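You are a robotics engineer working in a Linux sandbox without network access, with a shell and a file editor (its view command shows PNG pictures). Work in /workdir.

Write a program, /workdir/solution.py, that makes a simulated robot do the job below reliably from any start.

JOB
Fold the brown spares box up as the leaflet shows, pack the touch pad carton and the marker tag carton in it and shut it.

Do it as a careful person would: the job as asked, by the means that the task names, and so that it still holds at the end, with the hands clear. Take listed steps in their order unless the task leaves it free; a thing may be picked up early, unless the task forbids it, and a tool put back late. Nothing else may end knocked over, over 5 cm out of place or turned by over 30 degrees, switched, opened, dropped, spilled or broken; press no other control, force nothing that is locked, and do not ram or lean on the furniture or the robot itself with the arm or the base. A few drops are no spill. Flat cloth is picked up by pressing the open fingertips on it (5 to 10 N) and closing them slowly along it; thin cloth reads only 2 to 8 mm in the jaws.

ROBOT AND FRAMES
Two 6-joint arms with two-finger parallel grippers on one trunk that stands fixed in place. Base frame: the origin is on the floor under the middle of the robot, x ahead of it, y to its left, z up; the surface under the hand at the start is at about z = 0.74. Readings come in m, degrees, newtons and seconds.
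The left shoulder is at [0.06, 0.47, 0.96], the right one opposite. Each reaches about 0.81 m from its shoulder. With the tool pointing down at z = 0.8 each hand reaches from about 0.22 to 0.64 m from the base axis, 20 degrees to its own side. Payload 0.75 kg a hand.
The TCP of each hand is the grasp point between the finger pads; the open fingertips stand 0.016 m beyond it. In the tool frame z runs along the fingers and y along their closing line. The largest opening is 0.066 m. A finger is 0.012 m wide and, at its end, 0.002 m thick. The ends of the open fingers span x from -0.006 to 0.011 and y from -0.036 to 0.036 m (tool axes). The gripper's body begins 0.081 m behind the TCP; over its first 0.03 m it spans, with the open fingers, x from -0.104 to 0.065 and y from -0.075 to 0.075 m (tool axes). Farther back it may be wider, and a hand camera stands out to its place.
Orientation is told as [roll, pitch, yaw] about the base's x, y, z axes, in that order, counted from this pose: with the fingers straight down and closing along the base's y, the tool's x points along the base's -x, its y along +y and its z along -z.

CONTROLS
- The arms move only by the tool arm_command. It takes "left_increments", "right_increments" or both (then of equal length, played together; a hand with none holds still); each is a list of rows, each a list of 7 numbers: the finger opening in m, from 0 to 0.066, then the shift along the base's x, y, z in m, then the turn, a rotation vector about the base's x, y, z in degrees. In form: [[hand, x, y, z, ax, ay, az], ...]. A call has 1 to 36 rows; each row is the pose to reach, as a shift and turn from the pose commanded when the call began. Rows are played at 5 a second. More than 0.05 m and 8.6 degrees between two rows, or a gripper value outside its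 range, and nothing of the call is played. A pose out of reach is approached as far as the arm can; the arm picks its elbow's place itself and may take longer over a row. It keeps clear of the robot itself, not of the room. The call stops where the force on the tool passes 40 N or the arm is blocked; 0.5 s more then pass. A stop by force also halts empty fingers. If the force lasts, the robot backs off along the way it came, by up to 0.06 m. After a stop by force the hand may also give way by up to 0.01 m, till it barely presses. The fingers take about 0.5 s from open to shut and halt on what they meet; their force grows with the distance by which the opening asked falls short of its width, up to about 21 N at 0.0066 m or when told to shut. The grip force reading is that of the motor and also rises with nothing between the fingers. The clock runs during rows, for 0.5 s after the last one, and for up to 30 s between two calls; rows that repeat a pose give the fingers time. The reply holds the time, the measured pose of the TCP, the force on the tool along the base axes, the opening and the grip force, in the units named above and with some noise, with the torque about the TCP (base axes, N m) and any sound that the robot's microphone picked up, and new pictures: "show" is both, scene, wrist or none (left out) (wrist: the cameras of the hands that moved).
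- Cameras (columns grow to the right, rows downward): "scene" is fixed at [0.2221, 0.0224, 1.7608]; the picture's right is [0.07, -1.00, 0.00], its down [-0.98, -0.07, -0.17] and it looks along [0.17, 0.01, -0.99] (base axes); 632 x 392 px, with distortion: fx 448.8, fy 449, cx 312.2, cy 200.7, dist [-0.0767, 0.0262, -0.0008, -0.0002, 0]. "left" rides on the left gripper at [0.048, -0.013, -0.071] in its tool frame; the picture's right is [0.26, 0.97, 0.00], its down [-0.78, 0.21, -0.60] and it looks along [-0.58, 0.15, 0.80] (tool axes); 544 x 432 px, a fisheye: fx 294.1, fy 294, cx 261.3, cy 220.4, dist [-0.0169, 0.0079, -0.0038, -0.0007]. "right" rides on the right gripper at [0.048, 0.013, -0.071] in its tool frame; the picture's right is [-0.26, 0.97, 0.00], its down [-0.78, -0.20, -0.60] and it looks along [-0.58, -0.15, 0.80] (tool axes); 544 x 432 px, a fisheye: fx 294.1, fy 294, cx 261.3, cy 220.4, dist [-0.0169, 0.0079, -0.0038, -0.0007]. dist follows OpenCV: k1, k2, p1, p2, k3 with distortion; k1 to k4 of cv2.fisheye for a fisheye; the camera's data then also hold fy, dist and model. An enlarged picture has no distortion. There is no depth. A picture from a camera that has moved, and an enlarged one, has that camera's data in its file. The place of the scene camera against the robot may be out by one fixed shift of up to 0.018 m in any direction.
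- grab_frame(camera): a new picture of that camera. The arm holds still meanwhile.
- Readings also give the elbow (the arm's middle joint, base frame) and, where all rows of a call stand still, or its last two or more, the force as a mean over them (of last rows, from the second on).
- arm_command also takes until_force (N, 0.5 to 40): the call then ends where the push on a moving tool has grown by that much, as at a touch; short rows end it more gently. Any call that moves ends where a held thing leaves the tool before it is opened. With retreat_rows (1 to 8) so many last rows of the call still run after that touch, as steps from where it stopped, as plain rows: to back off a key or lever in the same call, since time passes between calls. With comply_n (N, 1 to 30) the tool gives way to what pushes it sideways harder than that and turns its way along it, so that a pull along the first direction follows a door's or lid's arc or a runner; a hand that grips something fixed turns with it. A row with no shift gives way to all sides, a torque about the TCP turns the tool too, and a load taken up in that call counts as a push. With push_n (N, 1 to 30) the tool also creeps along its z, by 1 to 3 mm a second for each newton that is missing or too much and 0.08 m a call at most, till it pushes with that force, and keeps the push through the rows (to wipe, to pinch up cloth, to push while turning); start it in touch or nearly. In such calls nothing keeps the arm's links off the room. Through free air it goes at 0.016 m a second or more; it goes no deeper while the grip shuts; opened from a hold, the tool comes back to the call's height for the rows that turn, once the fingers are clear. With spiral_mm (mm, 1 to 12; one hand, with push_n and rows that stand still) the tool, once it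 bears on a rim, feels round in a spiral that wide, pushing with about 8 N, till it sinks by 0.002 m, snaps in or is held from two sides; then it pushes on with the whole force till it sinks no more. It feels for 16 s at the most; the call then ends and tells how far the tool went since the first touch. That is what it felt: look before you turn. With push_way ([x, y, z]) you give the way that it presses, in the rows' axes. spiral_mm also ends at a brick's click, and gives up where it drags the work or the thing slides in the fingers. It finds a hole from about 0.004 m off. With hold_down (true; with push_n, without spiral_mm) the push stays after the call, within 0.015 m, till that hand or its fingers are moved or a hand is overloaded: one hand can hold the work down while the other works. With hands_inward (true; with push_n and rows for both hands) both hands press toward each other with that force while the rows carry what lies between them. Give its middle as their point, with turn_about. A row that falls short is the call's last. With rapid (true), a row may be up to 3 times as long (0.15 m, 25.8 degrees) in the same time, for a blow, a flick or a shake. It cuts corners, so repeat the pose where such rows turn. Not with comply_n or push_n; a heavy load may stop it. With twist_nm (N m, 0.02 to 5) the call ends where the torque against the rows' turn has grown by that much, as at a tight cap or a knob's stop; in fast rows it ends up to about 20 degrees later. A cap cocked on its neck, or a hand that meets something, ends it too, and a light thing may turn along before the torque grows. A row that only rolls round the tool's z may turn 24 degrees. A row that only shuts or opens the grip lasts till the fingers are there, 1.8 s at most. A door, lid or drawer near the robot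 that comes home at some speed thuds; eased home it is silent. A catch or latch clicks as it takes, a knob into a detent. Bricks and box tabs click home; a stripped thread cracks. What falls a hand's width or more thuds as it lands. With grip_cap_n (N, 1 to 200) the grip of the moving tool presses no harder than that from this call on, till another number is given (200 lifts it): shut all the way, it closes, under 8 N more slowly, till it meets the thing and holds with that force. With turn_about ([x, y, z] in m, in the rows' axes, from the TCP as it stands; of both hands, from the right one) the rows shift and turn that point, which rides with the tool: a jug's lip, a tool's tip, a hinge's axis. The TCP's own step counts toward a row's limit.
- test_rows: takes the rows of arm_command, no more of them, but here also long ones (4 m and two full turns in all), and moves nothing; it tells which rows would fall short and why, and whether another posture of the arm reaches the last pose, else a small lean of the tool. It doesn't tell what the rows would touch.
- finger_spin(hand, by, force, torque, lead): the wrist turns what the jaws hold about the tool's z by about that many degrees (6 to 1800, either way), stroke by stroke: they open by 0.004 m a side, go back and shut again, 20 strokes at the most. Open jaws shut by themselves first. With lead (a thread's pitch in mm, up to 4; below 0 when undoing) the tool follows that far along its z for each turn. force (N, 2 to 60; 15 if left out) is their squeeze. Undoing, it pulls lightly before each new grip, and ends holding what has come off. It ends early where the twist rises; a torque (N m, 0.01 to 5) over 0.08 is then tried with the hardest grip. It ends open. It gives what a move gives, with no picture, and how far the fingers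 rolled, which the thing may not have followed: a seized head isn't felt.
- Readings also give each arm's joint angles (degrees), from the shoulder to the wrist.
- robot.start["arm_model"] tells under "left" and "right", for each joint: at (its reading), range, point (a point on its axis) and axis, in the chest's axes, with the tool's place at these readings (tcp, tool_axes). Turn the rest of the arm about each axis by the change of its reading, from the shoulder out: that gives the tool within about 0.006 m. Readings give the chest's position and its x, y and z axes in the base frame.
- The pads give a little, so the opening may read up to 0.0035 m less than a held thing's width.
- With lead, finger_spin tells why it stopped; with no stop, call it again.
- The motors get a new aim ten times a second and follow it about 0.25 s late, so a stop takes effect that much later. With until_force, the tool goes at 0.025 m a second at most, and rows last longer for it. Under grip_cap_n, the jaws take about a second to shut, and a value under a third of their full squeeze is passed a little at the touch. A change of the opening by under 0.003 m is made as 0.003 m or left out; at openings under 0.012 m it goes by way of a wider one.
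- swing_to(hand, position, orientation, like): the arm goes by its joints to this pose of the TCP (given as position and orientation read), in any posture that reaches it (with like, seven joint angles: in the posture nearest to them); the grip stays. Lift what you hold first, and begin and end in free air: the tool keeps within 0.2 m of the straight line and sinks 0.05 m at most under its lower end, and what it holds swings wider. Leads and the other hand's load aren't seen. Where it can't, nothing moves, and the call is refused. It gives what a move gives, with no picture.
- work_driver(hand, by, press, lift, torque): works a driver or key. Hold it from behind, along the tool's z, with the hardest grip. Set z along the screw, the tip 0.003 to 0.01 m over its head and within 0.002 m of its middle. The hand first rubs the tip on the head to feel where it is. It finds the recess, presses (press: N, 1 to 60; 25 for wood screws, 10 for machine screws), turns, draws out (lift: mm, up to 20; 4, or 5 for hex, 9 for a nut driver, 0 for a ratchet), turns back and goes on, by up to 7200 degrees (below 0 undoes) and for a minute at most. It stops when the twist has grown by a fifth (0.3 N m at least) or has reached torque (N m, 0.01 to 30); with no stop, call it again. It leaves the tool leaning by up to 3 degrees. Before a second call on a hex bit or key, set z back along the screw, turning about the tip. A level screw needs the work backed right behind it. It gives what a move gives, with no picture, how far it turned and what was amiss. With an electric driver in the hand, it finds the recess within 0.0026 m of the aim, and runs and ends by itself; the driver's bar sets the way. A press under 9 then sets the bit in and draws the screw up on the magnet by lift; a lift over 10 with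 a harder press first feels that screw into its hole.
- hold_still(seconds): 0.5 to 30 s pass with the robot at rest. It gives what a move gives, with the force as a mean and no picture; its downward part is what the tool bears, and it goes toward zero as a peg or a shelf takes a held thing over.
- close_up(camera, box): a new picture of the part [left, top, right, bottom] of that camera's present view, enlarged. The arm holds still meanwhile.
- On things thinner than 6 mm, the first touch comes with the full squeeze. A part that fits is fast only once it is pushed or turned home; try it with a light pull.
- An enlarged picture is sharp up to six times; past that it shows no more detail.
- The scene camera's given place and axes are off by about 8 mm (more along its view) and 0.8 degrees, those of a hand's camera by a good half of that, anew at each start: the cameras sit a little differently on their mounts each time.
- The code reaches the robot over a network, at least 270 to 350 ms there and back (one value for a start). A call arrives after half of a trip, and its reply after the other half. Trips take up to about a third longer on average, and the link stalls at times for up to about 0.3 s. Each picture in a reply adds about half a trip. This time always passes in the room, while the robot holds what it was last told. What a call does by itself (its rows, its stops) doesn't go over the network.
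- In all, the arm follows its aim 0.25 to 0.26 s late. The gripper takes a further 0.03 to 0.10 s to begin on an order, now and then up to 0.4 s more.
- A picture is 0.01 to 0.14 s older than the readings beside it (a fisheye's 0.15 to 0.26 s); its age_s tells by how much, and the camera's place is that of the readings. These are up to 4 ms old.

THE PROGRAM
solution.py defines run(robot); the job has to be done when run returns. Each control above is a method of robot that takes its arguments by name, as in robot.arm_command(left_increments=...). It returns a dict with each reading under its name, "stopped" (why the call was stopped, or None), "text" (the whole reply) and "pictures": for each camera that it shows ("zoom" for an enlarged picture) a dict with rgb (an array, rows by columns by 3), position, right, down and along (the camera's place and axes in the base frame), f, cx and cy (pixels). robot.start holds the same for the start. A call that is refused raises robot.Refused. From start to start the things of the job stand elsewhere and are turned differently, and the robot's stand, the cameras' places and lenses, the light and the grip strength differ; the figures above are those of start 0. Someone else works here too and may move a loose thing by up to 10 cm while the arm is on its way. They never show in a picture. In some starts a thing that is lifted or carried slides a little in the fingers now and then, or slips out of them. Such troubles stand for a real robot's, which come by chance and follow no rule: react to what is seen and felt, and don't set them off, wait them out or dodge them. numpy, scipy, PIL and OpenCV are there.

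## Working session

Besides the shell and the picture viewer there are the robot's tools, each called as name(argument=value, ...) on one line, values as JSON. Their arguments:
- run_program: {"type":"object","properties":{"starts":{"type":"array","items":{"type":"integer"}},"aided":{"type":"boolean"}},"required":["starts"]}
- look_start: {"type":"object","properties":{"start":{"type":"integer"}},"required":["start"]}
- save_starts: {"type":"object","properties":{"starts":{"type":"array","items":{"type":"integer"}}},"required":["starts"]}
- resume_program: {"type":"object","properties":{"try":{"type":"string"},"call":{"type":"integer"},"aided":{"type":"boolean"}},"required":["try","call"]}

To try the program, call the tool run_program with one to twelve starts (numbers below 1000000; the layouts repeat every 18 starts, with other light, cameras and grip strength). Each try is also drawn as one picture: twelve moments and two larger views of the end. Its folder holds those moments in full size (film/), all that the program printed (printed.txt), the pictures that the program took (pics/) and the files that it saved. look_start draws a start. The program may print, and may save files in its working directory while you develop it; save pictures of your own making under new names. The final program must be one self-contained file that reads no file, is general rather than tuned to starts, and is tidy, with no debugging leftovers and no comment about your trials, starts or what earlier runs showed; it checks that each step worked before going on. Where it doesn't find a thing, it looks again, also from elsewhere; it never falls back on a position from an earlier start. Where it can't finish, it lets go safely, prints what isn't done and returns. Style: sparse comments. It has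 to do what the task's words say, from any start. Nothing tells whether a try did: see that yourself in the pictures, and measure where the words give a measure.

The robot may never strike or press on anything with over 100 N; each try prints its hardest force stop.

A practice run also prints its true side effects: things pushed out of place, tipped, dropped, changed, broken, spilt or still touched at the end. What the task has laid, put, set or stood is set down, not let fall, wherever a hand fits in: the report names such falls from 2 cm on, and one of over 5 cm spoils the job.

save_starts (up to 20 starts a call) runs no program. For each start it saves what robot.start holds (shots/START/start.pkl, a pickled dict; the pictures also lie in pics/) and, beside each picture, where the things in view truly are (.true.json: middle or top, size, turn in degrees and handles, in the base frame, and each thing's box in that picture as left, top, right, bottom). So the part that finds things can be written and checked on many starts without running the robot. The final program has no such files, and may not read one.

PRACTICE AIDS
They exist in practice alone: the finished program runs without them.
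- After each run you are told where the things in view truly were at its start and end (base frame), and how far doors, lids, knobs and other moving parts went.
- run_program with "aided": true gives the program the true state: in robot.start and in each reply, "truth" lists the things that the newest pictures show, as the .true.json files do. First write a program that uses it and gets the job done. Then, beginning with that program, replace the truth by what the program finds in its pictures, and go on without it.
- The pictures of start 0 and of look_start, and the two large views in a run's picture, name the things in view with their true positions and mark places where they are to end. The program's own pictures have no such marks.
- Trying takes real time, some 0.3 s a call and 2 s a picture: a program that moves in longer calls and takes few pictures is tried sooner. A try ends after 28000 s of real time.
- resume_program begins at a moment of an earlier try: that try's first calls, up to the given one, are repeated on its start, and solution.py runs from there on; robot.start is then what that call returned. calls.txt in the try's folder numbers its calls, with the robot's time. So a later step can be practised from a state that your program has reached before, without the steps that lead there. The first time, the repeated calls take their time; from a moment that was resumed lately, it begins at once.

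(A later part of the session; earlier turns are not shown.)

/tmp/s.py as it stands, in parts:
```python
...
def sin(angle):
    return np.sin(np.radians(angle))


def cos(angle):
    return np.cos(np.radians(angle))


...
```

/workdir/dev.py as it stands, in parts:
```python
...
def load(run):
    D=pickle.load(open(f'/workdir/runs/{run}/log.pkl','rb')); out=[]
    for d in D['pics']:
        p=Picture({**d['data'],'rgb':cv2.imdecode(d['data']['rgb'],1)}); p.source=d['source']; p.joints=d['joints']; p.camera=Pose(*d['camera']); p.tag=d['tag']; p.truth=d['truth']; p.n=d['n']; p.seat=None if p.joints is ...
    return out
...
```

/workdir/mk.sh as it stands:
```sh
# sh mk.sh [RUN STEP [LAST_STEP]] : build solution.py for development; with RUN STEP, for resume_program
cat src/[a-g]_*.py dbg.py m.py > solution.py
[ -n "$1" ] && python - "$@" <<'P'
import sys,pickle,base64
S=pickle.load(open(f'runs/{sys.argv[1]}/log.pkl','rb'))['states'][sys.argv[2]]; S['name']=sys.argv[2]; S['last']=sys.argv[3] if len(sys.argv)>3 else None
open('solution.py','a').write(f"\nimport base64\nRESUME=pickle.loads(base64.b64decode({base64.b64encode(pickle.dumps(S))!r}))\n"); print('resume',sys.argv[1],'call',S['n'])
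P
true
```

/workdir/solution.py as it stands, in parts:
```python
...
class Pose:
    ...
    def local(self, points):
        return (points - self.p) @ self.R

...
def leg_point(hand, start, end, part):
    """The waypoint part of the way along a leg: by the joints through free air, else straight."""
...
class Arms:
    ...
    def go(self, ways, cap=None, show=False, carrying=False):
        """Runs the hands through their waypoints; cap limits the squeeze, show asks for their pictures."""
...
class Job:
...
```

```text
truly, parts that move: brown spares box left back ear turns from 90 (shut) to 0 (open) degrees: 0 at the start, -45 to 153.3 on the way, 89.4 at the end; brown spares box left side turns from 90 (shut) to 0 (open) degrees: 0 at the start, 0 to 150.9 on the way, 89.4 at the end; brown spares box back wall turns from 90 (shut) to 0 (open) degrees: -0 at the start, -2.3 to 90.5 on the way, 87.4 at the end; brown spares box left lid wing turns from 90 (shut) to 0 (open) degrees: 0 at the start, 0 to 153.3 on the way, 91.3 at the end; brown spares box left front ear turns from 90 (shut) to 0 (open) degrees: -0 at the start, -45 to 154.3 on the way, 89.6 at the end; brown spares box lid turns from 90 (shut) to 0 (open) degrees: 0 at the start, -6.7 to 92.6 on the way, 92.6 at the end; brown spares box front wall turns from 90 (shut) to 0 (open) degrees: -0 at the start, -0 to 90.6 on the way, 89.4 at the end; brown spares box right back ear turns from 90 (shut) to 0 (open) degrees: 0 at the start, -37.5 to 156.4 on the way, 89.5 at the end
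  #107 ['heard: click, click']
The box is folded, packed and shut.
tries
22211111111121
== fold_side+1 #33 [392.7  41.2   1.2] Fs=21 FB=3 ERR Fs-6
== fold_ear-1-1 #98 [393.5  40.4   4.2] NF=84 ERR NF-5
== close_lid #182 [399.   35.1   0.1] bw=88 lid=96 Nw=93 Fw=84 fl=102 ERR Fw-6 fl+15

start 41: the program ran to its end; ended at 753 s after 180 calls; force stops 0; side effects: none; picture: runs/065_start41/film.png
truly, at the start (base frame, m): brown spares box middle [0.474, -0.013, 0.741], turned 14.0 degrees; touch pad carton middle [0.345, -0.231, 0.749], turned -115.0 degrees; brown spares box inside top [0.473, -0.012, 0.743], turned 14.0 degrees; marker tag carton middle [0.57, -0.271, 0.749], turned -100.0 degrees; brown spares box left back ear middle [0.339, 0.072, 0.741], turned to 0.0 degrees (shut 90.0, open 0.0); brown spares box left side middle [0.366, -0.04, 0.741], turned to 0.0 degrees (shut 90.0, open 0.0); brown spares box back wall middle [0.446, 0.099, 0.741], turned to -0.0 degrees (shut 90.0, open 0.0); brown spares box left lid wing middle [0.321, 0.186, 0.741], turned to 0.0 degrees (shut 90.0, open 0.0); tennis ball middle [0.348, -0.36, 0.777], turned -57.0 degrees; brown spares box lid middle [0.42, 0.207, 0.741], turned to 0.0 degrees (shut 90.0, open 0.0); small black dish middle [0.348, -0.36, 0.75], turned -57.0 degrees; brown spares box left front ear middle [0.395, -0.154, 0.741], turned to -0.0 degrees (shut 90.0, open 0.0); brown spares box right back ear middle [0.553, 0.125, 0.741], turned to 0.0 degrees (shut 90.0, open 0.0); brown spares box front wall middle [0.501, -0.126, 0.741], turned to -0.0 degrees (shut 90.0, open 0.0); brown spares box right side middle [0.581, 0.013, 0.741], turned to 0.0 degrees (shut 90.0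, open 0.0); brown spares box right lid wing middle [0.517, 0.234, 0.741], turned to 0.0 degrees (shut 90.0, open 0.0)
truly, at the end (base frame, m): brown spares box middle [0.399, 0.047, 0.741], turned 2.0 degrees; tennis ball middle [0.348, -0.36, 0.777], turned -57.0 degrees; brown spares box wall top middle [0.402, -0.042, 0.79], turned to 82.1 degrees (shut 90.0, open 0.0); brown spares box front wall middle [0.402, -0.045, 0.766], turned to 89.4 degrees (shut 90.0, open 0.0); brown spares box lid flap middle [0.402, -0.034, 0.771], turned to 88.1 degrees (shut 90.0, open 0.0); brown spares box inner wall middle [0.402, -0.038, 0.767], turned to 97.0 degrees (shut 90.0, open 0.0); small black dish middle [0.348, -0.36, 0.75], turned -57.0 degrees; brown spares box lid middle [0.399, 0.053, 0.79], turned to 91.6 degrees (shut 90.0, open 0.0); brown spares box left lid wing middle [0.318, 0.048, 0.771], turned to 90.6 degrees (shut 90.0, open 0.0); brown spares box left side middle [0.313, 0.044, 0.766], turned to 89.7 degrees (shut 90.0, open 0.0); brown spares box right lid wing middle [0.481, 0.053, 0.771], turned to 90.8 degrees (shut 90.0, open 0.0); brown spares box right side middle [0.486, 0.049, 0.766], turned to 89.1 degrees (shut 90.0, open 0.0); brown spares box back wall middle [0.397, 0.139, 0.766], turned to 88.1 degrees (shut 90.0, open 0.0)
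truly, parts that move: brown spares box left back ear turns from 90 (shut) to 0 (open) degrees: 0 at the start, -59.1 to 155.8 on the way, 90.1 at the end; brown spares box left side turns from 90 (shut) to 0 (open) degrees: 0 at the start, 0 to 154.9 on the way, 89.7 at the end; brown spares box back wall turns from 90 (shut) to 0 (open) degrees: -0 at the start, -2.3 to 90.5 on the way, 88.1 at the end; brown spares box left lid wing turns from 90 (shut) to 0 (open) degrees: 0 at the start, -0.3 to 151.9 on the way, 90.6 at the end; brown spares box lid turns from 90 (shut) to 0 (open) degrees: 0 at the start, -7.7 to 91.6 on the way, 91.6 at the end; brown spares box left front ear turns from 90 (shut) to 0 (open) degrees: -0 at the start, -59.1 to 153.5 on the way, 89.6 at the end; brown spares box right back ear turns from 90 (shut) to 0 (open) degrees: 0 at the start, -27.9 to 152.6 on the way, 89.4 at the end; brown spares box front wall turns from 90 (shut) to 0 (open) degrees: -0 at the start, -0 to 90.6 on the way, 89.4 at the end
  #106 ['heard: click, click']
The box is folded, packed and shut.
tries
22211111111121
== fold_side+1 #33 [395.8  30.4  -0.7] Fs=20 FB=3 ERR Fs-7
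== close_lid #180 [405.2  43.5   1.4] bw=89 lid=91 Nw=96 Fw=74 fl=102 ERR Nw+5 Fw-17 fl+14

start 43: the program ran to its end; ended at 743 s after 177 calls; force stops 0; side effects: none; picture: runs/065_start43/film.png
truly, at the start (base frame, m): brown spares box middle [0.479, 0.037, 0.741], turned -5.0 degrees; touch pad carton middle [0.389, -0.313, 0.749], turned -165.0 degrees; brown spares box inside top [0.48, 0.039, 0.743], turned -5.0 degrees; marker tag carton middle [0.63, -0.271, 0.749], turned 64.0 degrees; brown spares box inner wall middle [0.463, -0.132, 0.741], turned to 0.0 degrees (shut 90.0, open 0.0); tennis ball middle [0.569, -0.391, 0.777], turned -105.0 degrees; brown spares box wall top middle [0.466, -0.105, 0.741], turned to -0.0 degrees (shut 90.0, open 0.0); small black dish middle [0.569, -0.391, 0.75], turned -105.0 degrees; brown spares box front wall middle [0.468, -0.078, 0.741], turned to -0.0 degrees (shut 90.0, open 0.0); brown spares box left side middle [0.369, 0.048, 0.741], turned to 0.0 degrees (shut 90.0, open 0.0); brown spares box left front ear middle [0.358, -0.069, 0.741], turned to -0.0 degrees (shut 90.0, open 0.0); brown spares box left back ear middle [0.381, 0.163, 0.741], turned to 0.0 degrees (shut 90.0, open 0.0); brown spares box right front ear middle [0.578, -0.09, 0.741], turned to -0.0 degrees (shut 90.0, open 0.0); brown spares box back wall middle [0.491, 0.153, 0.741], turned to -0.0 degrees (shut 90.0, open 0.0); brown spares box left lid wing middle [0.401, 0.276, 0.741], turned to 0.0 degrees (shut 90.0, open 0.0); brown spares box right side middle [0.59, 0.027, 0.741], turned to 0.0 degrees (shut 90.0, open 0.0)
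truly, at the end (base frame, m): brown spares box middle [0.404, 0.035, 0.741], turned 0.0 degrees; brown spares box wall top middle [0.405, -0.053, 0.79], turned to 81.8 degrees (shut 90.0, open 0.0); brown spares box front wall middle [0.405, -0.056, 0.766], turned to 89.5 degrees (shut 90.0, open 0.0); brown spares box lid flap middle [0.405, -0.045, 0.771], turned to 86.5 degrees (shut 90.0, open 0.0); brown spares box inner wall middle [0.405, -0.05, 0.767], turned to 98.0 degrees (shut 90.0, open 0.0); brown spares box lid middle [0.404, 0.043, 0.79], turned to 92.3 degrees (shut 90.0, open 0.0); brown spares box left lid wing middle [0.322, 0.039, 0.771], turned to 90.1 degrees (shut 90.0, open 0.0); brown spares box left side middle [0.318, 0.035, 0.766], turned to 89.8 degrees (shut 90.0, open 0.0); tennis ball middle [0.569, -0.391, 0.777], turned -105.0 degrees; brown spares box right lid wing middle [0.486, 0.04, 0.771], turned to 90.5 degrees (shut 90.0, open 0.0); brown spares box right side middle [0.491, 0.036, 0.766], turned to 89.1 degrees (shut 90.0, open 0.0); small black dish middle [0.569, -0.391, 0.75], turned -105.0 degrees; brown spares box back wall middle [0.404, 0.128, 0.766], turned to 87.3 degrees (shut 90.0, open 0.0)
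truly, parts that move: brown spares box inner wall turns from 90 (shut) to 0 (open) degrees: 0 at the start, 0 to 110.3 on the way, 98 at the end; brown spares box wall top turns from 90 (shut) to 0 (open) degrees: -0 at the start, -0 to 98.3 on the way, 81.8 at the end; brown spares box front wall turns from 90 (shut) to 0 (open) degrees: -0 at the start, -0 to 90.5 on the way, 89.5 at the end; brown spares box left side turns from 90 (shut) to 0 (open) degrees: 0 at the start, 0 to 152 on the way, 89.8 at the end; brown spares box left front ear turns from 90 (shut) to 0 (open) degrees: -0 at the start, -48.8 to 153.7 on the way, 89.6 at the end; brown spares box left back ear turns from 90 (shut) to 0 (open) degrees: 0 at the start, -48.7 to 159.1 on the way, 89.4 at the end; brown spares box right front ear turns from 90 (shut) to 0 (open) degrees: -0 at the start, -29.5 to 155.9 on the way, 89.6 at the end; brown spares box back wall turns from 90 (shut) to 0 (open) degrees: -0 at the start, -2.3 to 90.5 on the way, 87.3 at the end
  #103 ['heard: click, click']
The box is folded, packed and shut.
tries
12211111111121
== fold_side+1 #29 [386.8  38.5   2.5] Fs=22 FB=2 ERR Fs-4
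== fold_side-1 #51 [388.8  36.7   4.2] Ns=22 NF=2 NB=3 ERR Ns-5
== close_lid #177 [402.8  37.4   0.9] bw=88 lid=93 Nw=93 Fw=89 fl=91 ERR fl+4

start 45: the program ran to its end; ended at 737 s after 182 calls; force stops 1, the hardest at 40 N; side effects: none; picture: runs/065_start45/film.png
truly, at the start (base frame, m): brown spares box middle [0.418, -0.004, 0.741], turned 13.0 degrees; touch pad carton middle [0.392, -0.257, 0.749], turned -103.0 degrees; brown spares box inside top [0.418, -0.002, 0.743], turned 13.0 degrees; marker tag carton middle [0.531, -0.261, 0.749], turned 109.0 degrees; brown spares box left front ear middle [0.336, -0.143, 0.741], turned to -0.0 degrees (shut 90.0, open 0.0); brown spares box inner wall middle [0.455, -0.17, 0.741], turned to 0.0 degrees (shut 90.0, open 0.0); brown spares box wall top middle [0.45, -0.143, 0.741], turned to -0.0 degrees (shut 90.0, open 0.0); brown spares box back wall middle [0.392, 0.109, 0.741], turned to -0.0 degrees (shut 90.0, open 0.0); brown spares box left side middle [0.31, -0.028, 0.741], turned to 0.0 degrees (shut 90.0, open 0.0); brown spares box left back ear middle [0.285, 0.084, 0.741], turned to 0.0 degrees (shut 90.0, open 0.0); tennis ball middle [0.458, -0.449, 0.777], turned -122.0 degrees; brown spares box front wall middle [0.443, -0.117, 0.741], turned to -0.0 degrees (shut 90.0, open 0.0); small black dish middle [0.458, -0.449, 0.75], turned -122.0 degrees; brown spares box right side middle [0.526, 0.021, 0.741], turned to 0.0 degrees (shut 90.0, open 0.0); brown spares box right back ear middle [0.5, 0.133, 0.741], turned to 0.0 degrees (shut 90.0, open 0.0); brown spares box lid middle [0.368, 0.217, 0.741], turned to 0.0 degrees (shut 90.0, open 0.0)
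truly, at the end (base frame, m): brown spares box middle [0.409, 0.033, 0.741], turned 1.0 degrees; brown spares box wall top middle [0.41, -0.056, 0.79], turned to 82.6 degrees (shut 90.0, open 0.0); brown spares box front wall middle [0.41, -0.059, 0.766], turned to 89.4 degrees (shut 90.0, open 0.0); brown spares box lid flap middle [0.41, -0.048, 0.771], turned to 87.0 degrees (shut 90.0, open 0.0); brown spares box inner wall middle [0.41, -0.052, 0.767], turned to 96.6 degrees (shut 90.0, open 0.0); brown spares box lid middle [0.409, 0.04, 0.79], turned to 92.4 degrees (shut 90.0, open 0.0); brown spares box left lid wing middle [0.327, 0.035, 0.771], turned to 91.1 degrees (shut 90.0, open 0.0); brown spares box left side middle [0.322, 0.031, 0.766], turned to 89.4 degrees (shut 90.0, open 0.0); tennis ball middle [0.458, -0.449, 0.777], turned -122.0 degrees; small black dish middle [0.458, -0.449, 0.75], turned -122.0 degrees; brown spares box right lid wing middle [0.49, 0.038, 0.771], turned to 91.2 degrees (shut 90.0, open 0.0); brown spares box right side middle [0.495, 0.034, 0.766], turned to 89.3 degrees (shut 90.0, open 0.0); brown spares box back wall middle [0.407, 0.125, 0.766], turned to 87.3 degrees (shut 90.0, open 0.0)
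truly, parts that move: brown spares box left front ear turns from 90 (shut) to 0 (open) degrees: -0 at the start, -48.7 to 154.4 on the way, 89.6 at the end; brown spares box inner wall turns from 90 (shut) to 0 (open) degrees: 0 at the start, 0 to 111.4 on the way, 96.6 at the end; brown spares box wall top turns from 90 (shut) to 0 (open) degrees: -0 at the start, -0 to 98.2 on the way, 82.6 at the end; brown spares box back wall turns from 90 (shut) to 0 (open) degrees: -0 at the start, -2.3 to 90.5 on the way, 87.3 at the end; brown spares box left side turns from 90 (shut) to 0 (open) degrees: 0 at the start, 0 to 151.9 on the way, 89.4 at the end; brown spares box left back ear turns from 90 (shut) to 0 (open) degrees: 0 at the start, -48.7 to 154.4 on the way, 89.4 at the end; brown spares box front wall turns from 90 (shut) to 0 (open) degrees: -0 at the start, -0 to 90.6 on the way, 89.4 at the end; brown spares box right side turns from 90 (shut) to 0 (open) degrees: 0 at the start, 0 to 152.1 on the way, 89.3 at the end
  #107 STOP stopped in row 7 (right hand): the force on the tool passed its limit at 40 N (the reading
  #107 ['heard: click, click']
Looking again, since stopped in row 7 (right hand): the force on the tool passed its limit at 40 N (the readings are from after the stop); the commanded pose is now the measured one.
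  (in fold_front, state 11, #98-108)
The box is folded, packed and shut.
tries
22211111111121
== fold_side+1 #33 [394.4  32.9  -0.3] Fs=21 FB=2 ERR Fs-6
== close_lid #182 [403.8  37.    1.4] bw=88 lid=94 Nw=94 Fw=73 fl=105 ERR Fw-18 fl+18

start 46: the program ran to its end; ended at 754 s after 182 calls; force stops 0; side effects: none; picture: runs/065_start46/film.png
truly, at the start (base frame, m): brown spares box middle [0.469, 0.052, 0.741], turned -16.0 degrees; touch pad carton middle [0.338, -0.239, 0.749], turned 84.0 degrees; brown spares box inside top [0.47, 0.054, 0.743], turned -16.0 degrees; marker tag carton middle [0.617, -0.281, 0.749], turned -177.0 degrees; tennis ball middle [0.333, -0.346, 0.777], turned -83.0 degrees; small black dish middle [0.333, -0.346, 0.75], turned -83.0 degrees; brown spares box left side middle [0.362, 0.082, 0.741], turned to 0.0 degrees (shut 90.0, open 0.0); brown spares box left front ear middle [0.331, -0.031, 0.741], turned to -0.0 degrees (shut 90.0, open 0.0); brown spares box inner wall middle [0.423, -0.112, 0.741], turned to 0.0 degrees (shut 90.0, open 0.0); brown spares box left back ear middle [0.394, 0.193, 0.741], turned to 0.0 degrees (shut 90.0, open 0.0); brown spares box wall top middle [0.431, -0.086, 0.741], turned to -0.0 degrees (shut 90.0, open 0.0); brown spares box front wall middle [0.438, -0.059, 0.741], turned to -0.0 degrees (shut 90.0, open 0.0); brown spares box back wall middle [0.5, 0.164, 0.741], turned to -0.0 degrees (shut 90.0, open 0.0); brown spares box right front ear middle [0.544, -0.091, 0.741], turned to -0.0 degrees (shut 90.0, open 0.0); brown spares box left lid wing middle [0.434, 0.3, 0.741], turned to 0.0 degrees (shut 90.0, open 0.0); brown spares box right side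 middle [0.576, 0.022, 0.741], turned to 0.0 degrees (shut 90.0, open 0.0)
truly, at the end (base frame, m): brown spares box middle [0.401, 0.036, 0.741], turned 0.0 degrees; brown spares box inside top [0.401, 0.038, 0.743], turned 0.0 degrees; tennis ball middle [0.333, -0.346, 0.777], turned -83.0 degrees; brown spares box wall top middle [0.402, -0.052, 0.79], turned to 82.1 degrees (shut 90.0, open 0.0); small black dish middle [0.333, -0.346, 0.75], turned -83.0 degrees; brown spares box front wall middle [0.402, -0.056, 0.766], turned to 89.5 degrees (shut 90.0, open 0.0); brown spares box lid flap middle [0.401, -0.044, 0.771], turned to 86.8 degrees (shut 90.0, open 0.0); brown spares box inner wall middle [0.401, -0.049, 0.767], turned to 97.3 degrees (shut 90.0, open 0.0); brown spares box lid middle [0.401, 0.043, 0.79], turned to 92.4 degrees (shut 90.0, open 0.0); brown spares box left lid wing middle [0.319, 0.039, 0.771], turned to 90.7 degrees (shut 90.0, open 0.0); brown spares box left side middle [0.314, 0.035, 0.766], turned to 89.3 degrees (shut 90.0, open 0.0); brown spares box right lid wing middle [0.483, 0.041, 0.771], turned to 89.5 degrees (shut 90.0, open 0.0); brown spares box right side middle [0.488, 0.037, 0.766], turned to 89.2 degrees (shut 90.0, open 0.0); brown spares box back wall middle [0.4, 0.129, 0.766], turned to 87.3 degrees (shut 90.0, open 0.0)
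truly, parts that move: brown spares box left side turns from 90 (shut) to 0 (open) degrees: 0 at the start, 0 to 150.1 on the way, 89.3 at the end; brown spares box left front ear turns from 90 (shut) to 0 (open) degrees: -0 at the start, -42.1 to 152.6 on the way, 89.6 at the end; brown spares box inner wall turns from 90 (shut) to 0 (open) degrees: 0 at the start, 0 to 109 on the way, 97.3 at the end; brown spares box left back ear turns from 90 (shut) to 0 (open) degrees: 0 at the start, -42 to 153.8 on the way, 89.4 at the end; brown spares box wall top turns from 90 (shut) to 0 (open) degrees: -0 at the start, -0 to 98.1 on the way, 82.1 at the end; brown spares box front wall turns from 90 (shut) to 0 (open) degrees: -0 at the start, -0 to 90.6 on the way, 89.5 at the end; brown spares box back wall turns from 90 (shut) to 0 (open) degrees: -0 at the start, -2.3 to 90.5 on the way, 87.3 at the end; brown spares box right front ear turns from 90 (shut) to 0 (open) degrees: -0 at the start, -32.8 to 158.1 on the way, 89.6 at the end
  #108 ['heard: click, click']
The box is folded, packed and shut.
tries
22211111111121
== fold_side+1 #34 [399.3  37.5   0.6] Fs=23 FF=4 FB=2 ERR FF+4
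== close_lid #182 [400.2  35.6   0.6] bw=87 lid=95 Nw=93 Fw=73 fl=95 ERR fl+8 Fw-16

start 48: the program ran to its end; ended at 750 s after 180 calls; force stops 0; side effects: none; picture: runs/065_start48/film.png
truly, at the start (base frame, m): brown spares box middle [0.441, 0.029, 0.741], turned 6.0 degrees; touch pad carton middle [0.341, -0.258, 0.749], turned 114.0 degrees; brown spares box inside top [0.44, 0.03, 0.743], turned 6.0 degrees; marker tag carton middle [0.575, -0.222, 0.749], turned 92.0 degrees; brown spares box left side middle [0.331, 0.016, 0.741], turned to 0.0 degrees (shut 90.0, open 0.0); brown spares box left back ear middle [0.318, 0.131, 0.741], turned to 0.0 degrees (shut 90.0, open 0.0); brown spares box back wall middle [0.428, 0.144, 0.741], turned to -0.0 degrees (shut 90.0, open 0.0); brown spares box left front ear middle [0.344, -0.1, 0.741], turned to -0.0 degrees (shut 90.0, open 0.0); brown spares box front wall middle [0.454, -0.086, 0.741], turned to -0.0 degrees (shut 90.0, open 0.0); brown spares box wall top middle [0.457, -0.114, 0.741], turned to -0.0 degrees (shut 90.0, open 0.0); brown spares box right side middle [0.551, 0.041, 0.741], turned to 0.0 degrees (shut 90.0, open 0.0); brown spares box inner wall middle [0.46, -0.14, 0.741], turned to 0.0 degrees (shut 90.0, open 0.0); brown spares box left lid wing middle [0.315, 0.245, 0.741], turned to 0.0 degrees (shut 90.0, open 0.0); brown spares box right back ear middle [0.538, 0.155, 0.741], turned to 0.0 degrees (shut 90.0, open 0.0); tennis ball middle [0.499, -0.361, 0.777], turned -78.0 degrees; brown spares box lid middle [0.415, 0.253, 0.741], turned to 0.0 degrees (shut 90.0, open 0.0)
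truly, at the end (base frame, m): brown spares box middle [0.399, 0.033, 0.741], turned 1.0 degrees; brown spares box inside top [0.399, 0.035, 0.743], turned 1.0 degrees; brown spares box wall top middle [0.401, -0.055, 0.79], turned to 81.7 degrees (shut 90.0, open 0.0); brown spares box front wall middle [0.401, -0.059, 0.766], turned to 89.5 degrees (shut 90.0, open 0.0); brown spares box lid flap middle [0.401, -0.047, 0.77], turned to 87.1 degrees (shut 90.0, open 0.0); brown spares box inner wall middle [0.401, -0.052, 0.767], turned to 97.3 degrees (shut 90.0, open 0.0); tennis ball middle [0.499, -0.361, 0.777], turned -78.0 degrees; small black dish middle [0.499, -0.361, 0.75], turned -78.0 degrees; brown spares box lid middle [0.399, 0.04, 0.79], turned to 92.5 degrees (shut 90.0, open 0.0); brown spares box left lid wing middle [0.318, 0.036, 0.771], turned to 91.1 degrees (shut 90.0, open 0.0); brown spares box left side middle [0.313, 0.032, 0.766], turned to 89.5 degrees (shut 90.0, open 0.0); brown spares box right lid wing middle [0.481, 0.038, 0.771], turned to 90.0 degrees (shut 90.0, open 0.0); brown spares box right side middle [0.486, 0.034, 0.766], turned to 89.7 degrees (shut 90.0, open 0.0); brown spares box back wall middle [0.398, 0.126, 0.766], turned to 87.4 degrees (shut 90.0, open 0.0)
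truly, parts that move: brown spares box left side turns from 90 (shut) to 0 (open) degrees: 0 at the start, 0 to 148 on the way, 89.5 at the end; brown spares box left back ear turns from 90 (shut) to 0 (open) degrees: 0 at the start, -32.9 to 154.8 on the way, 89.4 at the end; brown spares box back wall turns from 90 (shut) to 0 (open) degrees: -0 at the start, -2.4 to 90.5 on the way, 87.4 at the end; brown spares box left front ear turns from 90 (shut) to 0 (open) degrees: -0 at the start, -33 to 153.5 on the way, 89.6 at the end; brown spares box front wall turns from 90 (shut) to 0 (open) degrees: -0 at the start, -0 to 90.6 on the way, 89.5 at the end; brown spares box wall top turns from 90 (shut) to 0 (open) degrees: -0 at the start, -0 to 97.7 on the way, 81.7 at the end; brown spares box right side turns from 90 (shut) to 0 (open) degrees: 0 at the start, 0 to 149.5 on the way, 89.7 at the end; brown spares box inner wall turns from 90 (shut) to 0 (open) degrees: 0 at the start, 0 to 109.2 on the way, 97.3 at the end
  #106 ['heard: click, click']
The box is folded, packed and shut.
tries
22211111111121
== fold_side+1 #33 [396.1  33.2  -0.9] Fs=19 FB=3 ERR Fs-6
== close_lid #180 [399.4  32.    0.8] bw=88 lid=94 Nw=93 Fw=78 fl=96 ERR Fw-12 fl+9

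start 50: the program ran to its end; ended at 761 s after 182 calls; force stops 0; side effects: none; picture: runs/065_start50/film.png
truly, at the start (base frame, m): brown spares box middle [0.397, 0.082, 0.741], turned 64.0 degrees; touch pad carton middle [0.555, -0.218, 0.749], turned 45.0 degrees; brown spares box inside top [0.396, 0.083, 0.743], turned 64.0 degrees; marker tag carton middle [0.589, -0.059, 0.749], turned -31.0 degrees; brown spares box right side middle [0.447, 0.181, 0.741], turned to 0.0 degrees (shut 90.0, open 0.0); brown spares box right back ear middle [0.343, 0.232, 0.741], turned to 0.0 degrees (shut 90.0, open 0.0); brown spares box left front ear middle [0.453, -0.069, 0.741], turned to -0.0 degrees (shut 90.0, open 0.0); brown spares box back wall middle [0.294, 0.134, 0.741], turned to -0.0 degrees (shut 90.0, open 0.0); brown spares box right front ear middle [0.552, 0.129, 0.741], turned to -0.0 degrees (shut 90.0, open 0.0); brown spares box left side middle [0.348, -0.017, 0.741], turned to 0.0 degrees (shut 90.0, open 0.0); brown spares box right lid wing middle [0.237, 0.274, 0.741], turned to 0.0 degrees (shut 90.0, open 0.0); box leaflet middle [0.624, 0.387, 0.873], turned -56.0 degrees; brown spares box front wall middle [0.501, 0.03, 0.741], turned to -0.0 degrees (shut 90.0, open 0.0); brown spares box lid middle [0.195, 0.183, 0.741], turned to 0.0 degrees (shut 90.0, open 0.0); brown spares box wall top middle [0.525, 0.018, 0.741], turned to -0.0 degrees (shut 90.0, open 0.0); brown spares box left back ear middle [0.245, 0.034, 0.741], turned to 0.0 degrees (shut 90.0, open 0.0)
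truly, at the end (base frame, m): brown spares box middle [0.386, 0.028, 0.741], turned -1.0 degrees; brown spares box wall top middle [0.385, -0.061, 0.79], turned to 82.0 degrees (shut 90.0, open 0.0); brown spares box front wall middle [0.385, -0.064, 0.766], turned to 89.4 degrees (shut 90.0, open 0.0); brown spares box lid flap middle [0.385, -0.052, 0.77], turned to 87.0 degrees (shut 90.0, open 0.0); brown spares box inner wall middle [0.385, -0.057, 0.767], turned to 97.1 degrees (shut 90.0, open 0.0); brown spares box lid middle [0.386, 0.035, 0.79], turned to 92.5 degrees (shut 90.0, open 0.0); brown spares box left lid wing middle [0.305, 0.033, 0.771], turned to 91.5 degrees (shut 90.0, open 0.0); brown spares box left side middle [0.299, 0.029, 0.766], turned to 89.4 degrees (shut 90.0, open 0.0); brown spares box right lid wing middle [0.468, 0.031, 0.771], turned to 91.6 degrees (shut 90.0, open 0.0); brown spares box right side middle [0.473, 0.027, 0.766], turned to 89.2 degrees (shut 90.0, open 0.0); box leaflet middle [0.624, 0.387, 0.873], turned -56.0 degrees; brown spares box back wall middle [0.387, 0.12, 0.766], turned to 87.4 degrees (shut 90.0, open 0.0); brown spares box right back ear middle [0.447, 0.115, 0.766], turned to 89.5 degrees (shut 90.0, open 0.0)
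truly, parts that move: brown spares box right side turns from 90 (shut) to 0 (open) degrees: 0 at the start, 0 to 147.7 on the way, 89.2 at the end; brown spares box right back ear turns from 90 (shut) to 0 (open) degrees: 0 at the start, -31.6 to 155.9 on the way, 89.5 at the end; brown spares box left front ear turns from 90 (shut) to 0 (open) degrees: -0 at the start, -35.2 to 155.3 on the way, 89.6 at the end; brown spares box back wall turns from 90 (shut) to 0 (open) degrees: -0 at the start, -2.3 to 90.5 on the way, 87.4 at the end; brown spares box right front ear turns from 90 (shut) to 0 (open) degrees: -0 at the start, -31.6 to 157.4 on the way, 89.6 at the end; brown spares box left side turns from 90 (shut) to 0 (open) degrees: 0 at the start, 0 to 148.5 on the way, 89.4 at the end; brown spares box right lid wing turns from 90 (shut) to 0 (open) degrees: 0 at the start, 0 to 153.9 on the way, 91.6 at the end; brown spares box front wall turns from 90 (shut) to 0 (open) degrees: -0 at the start, -0 to 90.6 on the way, 89.4 at the end
  #107 ['heard: click, click']
The box is folded, packed and shut.
tries
22211111111121
== close_lid #182 [384.7  27.7  -0.6] bw=88 lid=92 Nw=90 Fw=90 fl=108 ERR fl+21

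start 53: the program ran to its end; ended at 811 s after 194 calls; force stops 0; side effects: none; picture: runs/065_start53/film.png
truly, at the start (base frame, m): brown spares box middle [0.339, 0.039, 0.741], turned 26.0 degrees; touch pad carton middle [0.492, -0.244, 0.749], turned -71.0 degrees; brown spares box inside top [0.339, 0.04, 0.743], turned 26.0 degrees; marker tag carton middle [0.233, -0.246, 0.749], turned 28.0 degrees; brown spares box right side middle [0.439, 0.088, 0.741], turned to 0.0 degrees (shut 90.0, open 0.0); brown spares box back wall middle [0.288, 0.142, 0.741], turned to -0.0 degrees (shut 90.0, open 0.0); brown spares box left side middle [0.24, -0.01, 0.741], turned to 0.0 degrees (shut 90.0, open 0.0); brown spares box front wall middle [0.391, -0.065, 0.741], turned to -0.0 degrees (shut 90.0, open 0.0); brown spares box right back ear middle [0.387, 0.191, 0.741], turned to 0.0 degrees (shut 90.0, open 0.0); brown spares box wall top middle [0.403, -0.089, 0.741], turned to -0.0 degrees (shut 90.0, open 0.0); brown spares box left back ear middle [0.189, 0.093, 0.741], turned to 0.0 degrees (shut 90.0, open 0.0); brown spares box right front ear middle [0.491, -0.017, 0.741], turned to -0.0 degrees (shut 90.0, open 0.0); brown spares box left front ear middle [0.293, -0.116, 0.741], turned to -0.0 degrees (shut 90.0, open 0.0); brown spares box inner wall middle [0.415, -0.114, 0.741], turned to 0.0 degrees (shut 90.0, open 0.0); tennis ball middle [0.292, -0.426, 0.777], turned -55.0 degrees; brown spares box lid middle [0.239, 0.241, 0.741], turned to -0.0 degrees (shut 90.0, open 0.0)
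truly, at the end (base frame, m): brown spares box middle [0.403, 0.037, 0.741], turned 0.0 degrees; brown spares box wall top middle [0.402, -0.052, 0.79], turned to 82.2 degrees (shut 90.0, open 0.0); brown spares box front wall middle [0.402, -0.055, 0.766], turned to 89.5 degrees (shut 90.0, open 0.0); brown spares box lid flap middle [0.402, -0.044, 0.771], turned to 86.5 degrees (shut 90.0, open 0.0); brown spares box inner wall middle [0.402, -0.048, 0.767], turned to 97.6 degrees (shut 90.0, open 0.0); tennis ball middle [0.292, -0.426, 0.777], turned -55.0 degrees; small black dish middle [0.292, -0.426, 0.75], turned -55.0 degrees; brown spares box lid middle [0.403, 0.044, 0.79], turned to 92.3 degrees (shut 90.0, open 0.0); brown spares box left lid wing middle [0.321, 0.041, 0.771], turned to 91.0 degrees (shut 90.0, open 0.0); brown spares box left side middle [0.316, 0.037, 0.766], turned to 89.5 degrees (shut 90.0, open 0.0); brown spares box right lid wing middle [0.484, 0.04, 0.771], turned to 91.6 degrees (shut 90.0, open 0.0); brown spares box right side middle [0.489, 0.036, 0.766], turned to 89.2 degrees (shut 90.0, open 0.0); brown spares box back wall middle [0.403, 0.129, 0.766], turned to 87.3 degrees (shut 90.0, open 0.0)
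truly, parts that move: brown spares box right side turns from 90 (shut) to 0 (open) degrees: 0 at the start, 0 to 145.2 on the way, 89.2 at the end; brown spares box back wall turns from 90 (shut) to 0 (open) degrees: -0 at the start, -2.3 to 90.6 on the way, 87.3 at the end; brown spares box left side turns from 90 (shut) to 0 (open) degrees: 0 at the start, 0 to 155.1 on the way, 89.5 at the end; brown spares box front wall turns from 90 (shut) to 0 (open) degrees: -0 at the start, -0 to 90.6 on the way, 89.5 at the end; brown spares box right back ear turns from 90 (shut) to 0 (open) degrees: 0 at the start, -24.7 to 154.3 on the way, 89.5 at the end; brown spares box wall top turns from 90 (shut) to 0 (open) degrees: -0 at the start, -0 to 97.4 on the way, 82.2 at the end; brown spares box left back ear turns from 90 (shut) to 0 (open) degrees: 0 at the start, -59.5 to 155.8 on the way, 89.4 at the end; brown spares box right front ear turns from 90 (shut) to 0 (open) degrees: -0 at the start, -24.8 to 155.4 on the way, 89.6 at the end
  #107 ['heard: click, click']
The box is folded, packed and shut.
tries
22211111211131
== fold_side+1 #34 [399.9  33.4   0.3] Fs=22 ERR Fs-6
== close_lid #194 [403.8  34.2  -0.5] bw=88 lid=90 Nw=95 Fw=72 fl=98 ERR Fw-20 fl+12
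```

```bash
cd /workdir; rm -rf old/src_ctx10; cp -r src old/src_ctx10
grep -E 'raise_back' runs/065_start53/trace.txt | cut -c1-150 | sed -n 2,16p; echo; grep -E '^#10[3-9] ' runs/065_start45/trace.txt | cut -c1-150; echo; for r in runs/065_*; do grep -E 'fold_front ' $r/trace.txt | grep -o ' R\[[^]]*\] o[0-9.]* F\[[^]]*\]' | tail -2 | head -1; done
cat > /tmp/c.py <<'P'
import pickle,sys,glob,numpy as np
for r in sorted(glob.glob('runs/%s_*'%sys.argv[1])):
    L=pickle.load(open(r+'/log.pkl','rb')); p=[p for p in L['pics'] if p['tag'].startswith('pack')][-1]; T={t['name']:t for t in p['truth']}; b=T['brown spares box']; o=r[-8:]
    for n in ('touch pad carton','marker tag carton'):
        t=T.get(n)
        if not t: o+=' ?'; continue
        d=(np.array(t['centre'])-b['centre'])*1e3; a=np.radians(b['yaw']); o+=' | %5.1f %5.1f z%.1f yaw%4.0f tilt%.0f'%(d[0]*np.cos(a)+d[1]*np.sin(a),-d[0]*np.sin(a)+d[1]*np.cos(a),d[2],(t['yaw']-b['yaw'])%180,t.get('tilt',0))
    print(o)
P
python /tmp/c.py 065
```

```text
#119 t476 raise_back [396.   37.1  -0.6] R[  0.5 -88.8   9.7] o8.3 F[4 6 4] 
#120 t477 raise_back [396.2  36.1  -0.4] R[  0.4 -89.   10.3] o8.3 F[ 9 12 -6] 
#121 t479 raise_back [395.2  16.2  -0.3] R[  0.4 -75.4  10.9] o8.3 F[10  9 -8] tilt23 bw=-2
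#122 t482 raise_back [395.3  21.7  -0.5] L[-25.  331.4  54.2] o0.0 F[2 1 4] tilt23 bw=36
#123 t485 raise_back [395.8  35.2  -0.5] R[  0.2 -88.7   9.8] o8.3 F[-2 -3 15] tilt1 bw=11 lid=9
#124 t490 raise_back [395.8  35.2  -0.6] L[ -1.8 148.5 159.5] o0.0 F[-8  4  2] bw=61 lid=14
#125 t496 raise_back [396.1  35.4  -0.7] L[-2.2 92.4 48.4] o0.0 F[-11  11  14] FB=92 wt=82 bw=91 lid=3
#126 t502 raise_back [396.7  34.9  -0.8] NB=93 FB=93
#127 t508 raise_back [396.8  35.1  -0.9] L[-33.  389.3 268.8] o0.0 F[ 1  0 -5] NB=91 FB=90 bw=39 lid=2
#128 t510 raise_back [396.8  35.   -0.9] R[  0.2 -88.2  98.6] o40.2 F[ 2  3 -5] 
#129 t513 raise_back. [396.8  35.1  -0.9] L[-78.1 329.2 310.2] o66.0 F[ 2  1 -3] R[ -69.3 -245.8  247.1] o66.0 F[8 5 2] 
== raise_back #130 [397.5  35.3  -0.7] bw=39

#103 t406 fold_front [402.4  36.7   4.3] R[  -3.3 -119.7   76.2] o44.4 F[-8 -6  4] Ns=90 fw=79
#104 t411 fold_front [402.6  36.9   4.4] R[ -0.1 -75.   23.8] o38.5 F[-3 -4  6] Fs=90 FF=90 fw=90 wt=98 iw=30
#105 t413 fold_front [402.6  36.8   4.4] R[ -0.4 -79.3  12.3] o28.5 F[2 2 8] iw=56
#106 t417 fold_front [402.8  36.6   4.3] R[ -0.3 -88.8  13.9] o8.1 F[14 12 -4] wt=69 iw=111
#107 t419 fold_front [402.6  35.8   4. ] R[ -0.8 -88.7   4.2] o8.9 F[3 3 3] wt=82 iw=98
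#108 t422 fold_front [402.9  36.9   4. ] L[-85.2  46.8 112.3] o27.0 F[-1  0 -7] R[ -0.3 -90.  112.5] o34.0 F[ 2  2 -6] 
#109 t428 fold_front. [402.8  36.8   4. ] L[-49.3 332.7 308.7] o65.9 F[ 8 -1  2] R[ -88.5 -242.   246.3] o65.9 F[8 3 1] 

 R[ -2.4 -88.8   4.4] o8.9 F[ 1  1 -9]
 R[ -4.7 -89.    4.1] o9.0 F[ 7  8 -8]
 R[ -3.8 -88.4   4.6] o8.7 F[  9   9 -10]
 R[ -5.7 -90.6   4.2] o8.8 F[ 11  12 -10]
 R[ -4.9 -90.1   4.6] o8.8 F[-1 -2 -8]
 R[ -0.8 -88.7   4.2] o8.9 F[3 3 3]
 R[ -5.8 -89.3   4.4] o9.0 F[ 2  2 -9]
 R[ -3.6 -87.3   4. ] o8.6 F[ 2  4 -8]
 R[ -3.3 -86.7   4.8] o8.7 F[  4   7 -10]
 R[ -5.  -88.9   4.4] o8.9 F[ 5  7 -7]
_start36 |  32.9   7.6 z11.0 yaw 179 tilt0 | -34.1   4.4 z11.0 yaw   1 tilt0
_start38 |  34.0   1.0 z11.0 yaw   0 tilt0 | -33.0   0.0 z11.0 yaw 179 tilt0
_start39 |  34.0   0.0 z11.0 yaw 179 tilt0 | -33.0  -1.0 z11.0 yaw   0 tilt0
_start41 |  34.0   1.4 z11.0 yaw   1 tilt0 | -32.0  -1.4 z11.0 yaw   0 tilt0
_start43 |  35.0   5.0 z11.0 yaw 179 tilt0 | -33.0   2.0 z11.0 yaw   2 tilt0
_start45 |  34.1   6.4 z11.0 yaw 179 tilt0 | -33.0  -1.4 z11.0 yaw   2 tilt0
_start46 |  34.0   0.0 z11.0 yaw 179 tilt0 | -34.0  -1.0 z11.0 yaw   0 tilt0
_start48 |  33.0   1.4 z11.0 yaw   0 tilt0 | -34.0   0.6 z11.0 yaw   2 tilt0
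_start50 |  35.0   2.6 z11.0 yaw   0 tilt0 | -35.0  -0.6 z11.0 yaw   1 tilt0
_start53 |  35.0   0.0 z11.0 yaw   0 tilt0 | -32.0   1.0 z11.0 yaw   0 tilt0
```

```bash
cd /workdir; grep -E 'fold_front|move_home' runs/065_start53/trace.txt | cut -c1-150 | sed -n '16,45p'; grep -E '^==' runs/065_start53/trace.txt | cut -c1-100 | sed -n 9,14p
```

```text
#104 t425 fold_front [424.1  41.3  -0.2] R[ -4.3 -75.8  21.4] o40.4 F[-8 -9  5] Fs=90 fw=88 wt=97 iw=35
#105 t427 fold_front [424.2  41.2  -0.2] R[ -6.1 -81.1   8.8] o27.3 F[-6 -6  6] FF=90 iw=61
#106 t431 fold_front [424.2  40.4  -0.5] R[ -5.7 -89.1  10.3] o8.3 F[13 16 -6] tilt1 Fs=88 fw=90 wt=72 iw=109
#107 t434 fold_front [423.7  39.2  -1.1] R[ -5.  -88.9   4.4] o8.9 F[ 5  7 -7] wt=80 iw=100
#108 t437 fold_front [424.1  39.2  -1. ] R[ -4.2 -89.   98.5] o39.8 F[ 1  3 -6] iw=99
#109 t440 fold_front [424.2  39.2  -1. ] L[-89.3  34.5  88. ] o29.8 F[ 0  0 -6] 
#110 t445 fold_front. [424.2  39.   -1. ] L[-81.6 326.9 310.1] o65.8 F[ 7 -1  1] R[ -70.1 -246.8  246.1] o65.8 F[10  5  1] 
== fold_front #111 [424.7  39.   -0.9] fw=89 wt=84 iw=96
#112 t452 move_home [424.2  39.2  -1. ] R[ -0.4 -87.2  74.5] o43.8 F[ 0 -1  4] 
#113 t456 move_home [424.2  39.9  -1. ] R[  0.8 -89.2  10.8] o8.3 F[-3 -4  4] 
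#114 t458 move_home [396.4  35.7  -0.6] R[  1.1 -89.   11.1] o8.3 F[12 13 -6] 
#115 t460 move_home [396.   35.8  -0.6] R[  0.2 -88.6  99.1] o40.2 F[ 2  4 -5] 
#116 t463 move_home. [396.   35.7  -0.6] L[-76.3 328.7 309.6] o65.8 F[9 2 3] R[ -69.6 -246.3  246.9] o66.0 F[8 4 1] 
== move_home #117 [397.1  35.6  -0.5] 
== fold_ear-1+1 #90 [415.9  36.8  -3. ] NB=93
== fold_ear-1-1 #98 [421.1  38.1  -1.7] NF=89
== fold_front #111 [424.7  39.   -0.9] fw=89 wt=84 iw=96
== move_home #117 [397.1  35.6  -0.5] 
== raise_back #130 [397.5  35.3  -0.7] bw=39
== fold_wing+1 #138 [398.   36.6  -0.8] bw=39 Fw=92
```

```bash
cd /workdir; cat > drop.py <<'P'

_approach=Job.approach
def approach(j,ways,cap=200,carrying=False):
    if carrying and DROP:
        y=DROP.pop(0); a,b=ways['right']
        if y is not None:
            ya,yb=j.box.local(a.point)[1],j.box.local(b.point)[1]; m=leg_point('right',a,b,np.clip((y-ya)/(yb-ya),0,1))
            j.go({'right':[a,m,replace(m,opening=66,wait=4),replace(m,wait=3)]}); ways={**ways,'right':[b]}; print('dropped at',j.box.local(m.point))
    return _approach(j,ways,cap,carrying)
Job.approach=approach
P
grep -B1 -E '^#[0-9]+ t[0-9]+ pack ' runs/065_start48/trace.txt | grep state; sh mk.sh 065_start48 16; cat drop.py >> solution.py; echo "DROP=[-200,None,-50]" >> solution.py
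```

```text
-- state 16
-- state 17
resume 065_start48 call 146
```

resume_program(try="065_start48", call=146, aided=true)

```text
start 48: the program ran to its end; ended at 1098 s after 113 calls; force stops 0; side effects: none; picture: runs/066_start48/film.png
truly, at the start (base frame, m): brown spares box middle [0.441, 0.029, 0.741], turned 6.0 degrees; touch pad carton middle [0.341, -0.258, 0.749], turned 114.0 degrees; brown spares box inside top [0.44, 0.03, 0.743], turned 6.0 degrees; marker tag carton middle [0.575, -0.222, 0.749], turned 92.0 degrees; brown spares box left side middle [0.331, 0.016, 0.741], turned to 0.0 degrees (shut 90.0, open 0.0); brown spares box left back ear middle [0.318, 0.131, 0.741], turned to 0.0 degrees (shut 90.0, open 0.0); brown spares box back wall middle [0.428, 0.144, 0.741], turned to -0.0 degrees (shut 90.0, open 0.0); brown spares box left front ear middle [0.344, -0.1, 0.741], turned to -0.0 degrees (shut 90.0, open 0.0); brown spares box front wall middle [0.454, -0.086, 0.741], turned to -0.0 degrees (shut 90.0, open 0.0); brown spares box wall top middle [0.457, -0.114, 0.741], turned to -0.0 degrees (shut 90.0, open 0.0); brown spares box right side middle [0.551, 0.041, 0.741], turned to 0.0 degrees (shut 90.0, open 0.0); brown spares box inner wall middle [0.46, -0.14, 0.741], turned to 0.0 degrees (shut 90.0, open 0.0); brown spares box left lid wing middle [0.315, 0.245, 0.741], turned to 0.0 degrees (shut 90.0, open 0.0); brown spares box right back ear middle [0.538, 0.155, 0.741], turned to 0.0 degrees (shut 90.0, open 0.0); tennis ball middle [0.499, -0.361, 0.777], turned -78.0 degrees; brown spares box lid middle [0.415, 0.253, 0.741], turned to 0.0 degrees (shut 90.0, open 0.0)
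truly, at the end (base frame, m): brown spares box middle [0.407, 0.032, 0.741], turned 3.0 degrees; touch pad carton middle [0.427, 0.015, 0.752], turned 12.0 degrees; brown spares box inside top [0.406, 0.034, 0.743], turned 3.0 degrees; marker tag carton middle [0.362, 0.03, 0.752], turned 180.0 degrees; brown spares box lid flap middle [0.391, 0.31, 0.881], turned to 54.5 degrees (shut 90.0, open 0.0); brown spares box wall top middle [0.412, -0.056, 0.789], turned to 92.3 degrees (shut 90.0, open 0.0); brown spares box left lid wing middle [0.314, 0.224, 0.833], turned to 91.1 degrees (shut 90.0, open 0.0); tennis ball middle [0.499, -0.361, 0.777], turned -78.0 degrees; brown spares box lid middle [0.395, 0.236, 0.815], turned to -1.4 degrees (shut 90.0, open 0.0); brown spares box front wall middle [0.412, -0.06, 0.766], turned to 89.4 degrees (shut 90.0, open 0.0); brown spares box inner wall middle [0.411, -0.052, 0.766], turned to 86.8 degrees (shut 90.0, open 0.0); brown spares box right lid wing middle [0.477, 0.234, 0.833], turned to 90.0 degrees (shut 90.0, open 0.0); small black dish middle [0.499, -0.361, 0.75], turned -78.0 degrees; brown spares box left side middle [0.32, 0.027, 0.766], turned to 90.1 degrees (shut 90.0, open 0.0); brown spares box right side middle [0.493, 0.037, 0.766], turned to 89.4 degrees (shut 90.0, open 0.0); brown spares box back wall middle [0.4, 0.144, 0.755], turned to 34.0 degrees (shut 90.0, open 0.0)
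truly, parts that move: brown spares box left side turns from 90 (shut) to 0 (open) degrees: 0 at the start, 0 to 148 on the way, 90.1 at the end; brown spares box left back ear turns from 90 (shut) to 0 (open) degrees: 0 at the start, -32.9 to 154.8 on the way, 89.8 at the end; brown spares box back wall turns from 90 (shut) to 0 (open) degrees: -0 at the start, -2.4 to 89.1 on the way, 34 at the end; brown spares box left front ear turns from 90 (shut) to 0 (open) degrees: -0 at the start, -33 to 153.5 on the way, 89.6 at the end; brown spares box front wall turns from 90 (shut) to 0 (open) degrees: -0 at the start, -0 to 90.4 on the way, 89.4 at the end; brown spares box wall top turns from 90 (shut) to 0 (open) degrees: -0 at the start, -0 to 97.7 on the way, 92.3 at the end; brown spares box right side turns from 90 (shut) to 0 (open) degrees: 0 at the start, 0 to 149.5 on the way, 89.4 at the end; brown spares box inner wall turns from 90 (shut) to 0 (open) degrees: 0 at the start, 0 to 109.2 on the way, 86.8 at the end
dropped at [ -30.4 -200.    82. ]
Looking again, since the touch pad carton has slipped.
  (in pack, state 1, #148-156)
Looking again, since the touch pad carton has moved.
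  (in pack, state 2, #158-164)
Looking again, since the touch pad carton has moved.
  (in pack, state 3, #166-172)
dropped at [ 19.4 -50.   82. ]
Looking again, since the touch pad carton has slipped.
  (in pack, state 5, #184-192)
Looking again, since the box seems to have moved.
  (in pack, state 6, #194-204)
Looking again, since the box seems to have moved.
  (in pack, state 8, #214-224)
Looking again, since the touch pad carton is not squarely in the fingers.
  (in pack, state 9, #226-232)
Looking again, since the touch pad carton is not squarely in the fingers.
  (in pack, state 10, #234-240)
Looking again, since the touch pad carton is not squarely in the fingers.
  (in pack, state 11, #242-248)
Looking again, since the touch pad carton is not squarely in the fingers.
  (in pack, state 12, #250-256)
Stopping, since packing the cartons did not succeed. Not done: packing the cartons, shutting the lid.
tries
12
== pack #208 [390.7   6.7   4.2]  ERR wt-15 iw+10
== move_home #214 [395.1  32.4   0.2]  ERR wt-14 iw+9
== pack #226 [404.5  30.5   2.3]  ERR wt-14 iw+9
== pack #234 [407.2  31.    3.3]  ERR wt-14 iw+9
== pack #258 [406.2  31.4   3.2]  ERR wt-14 iw+9
```

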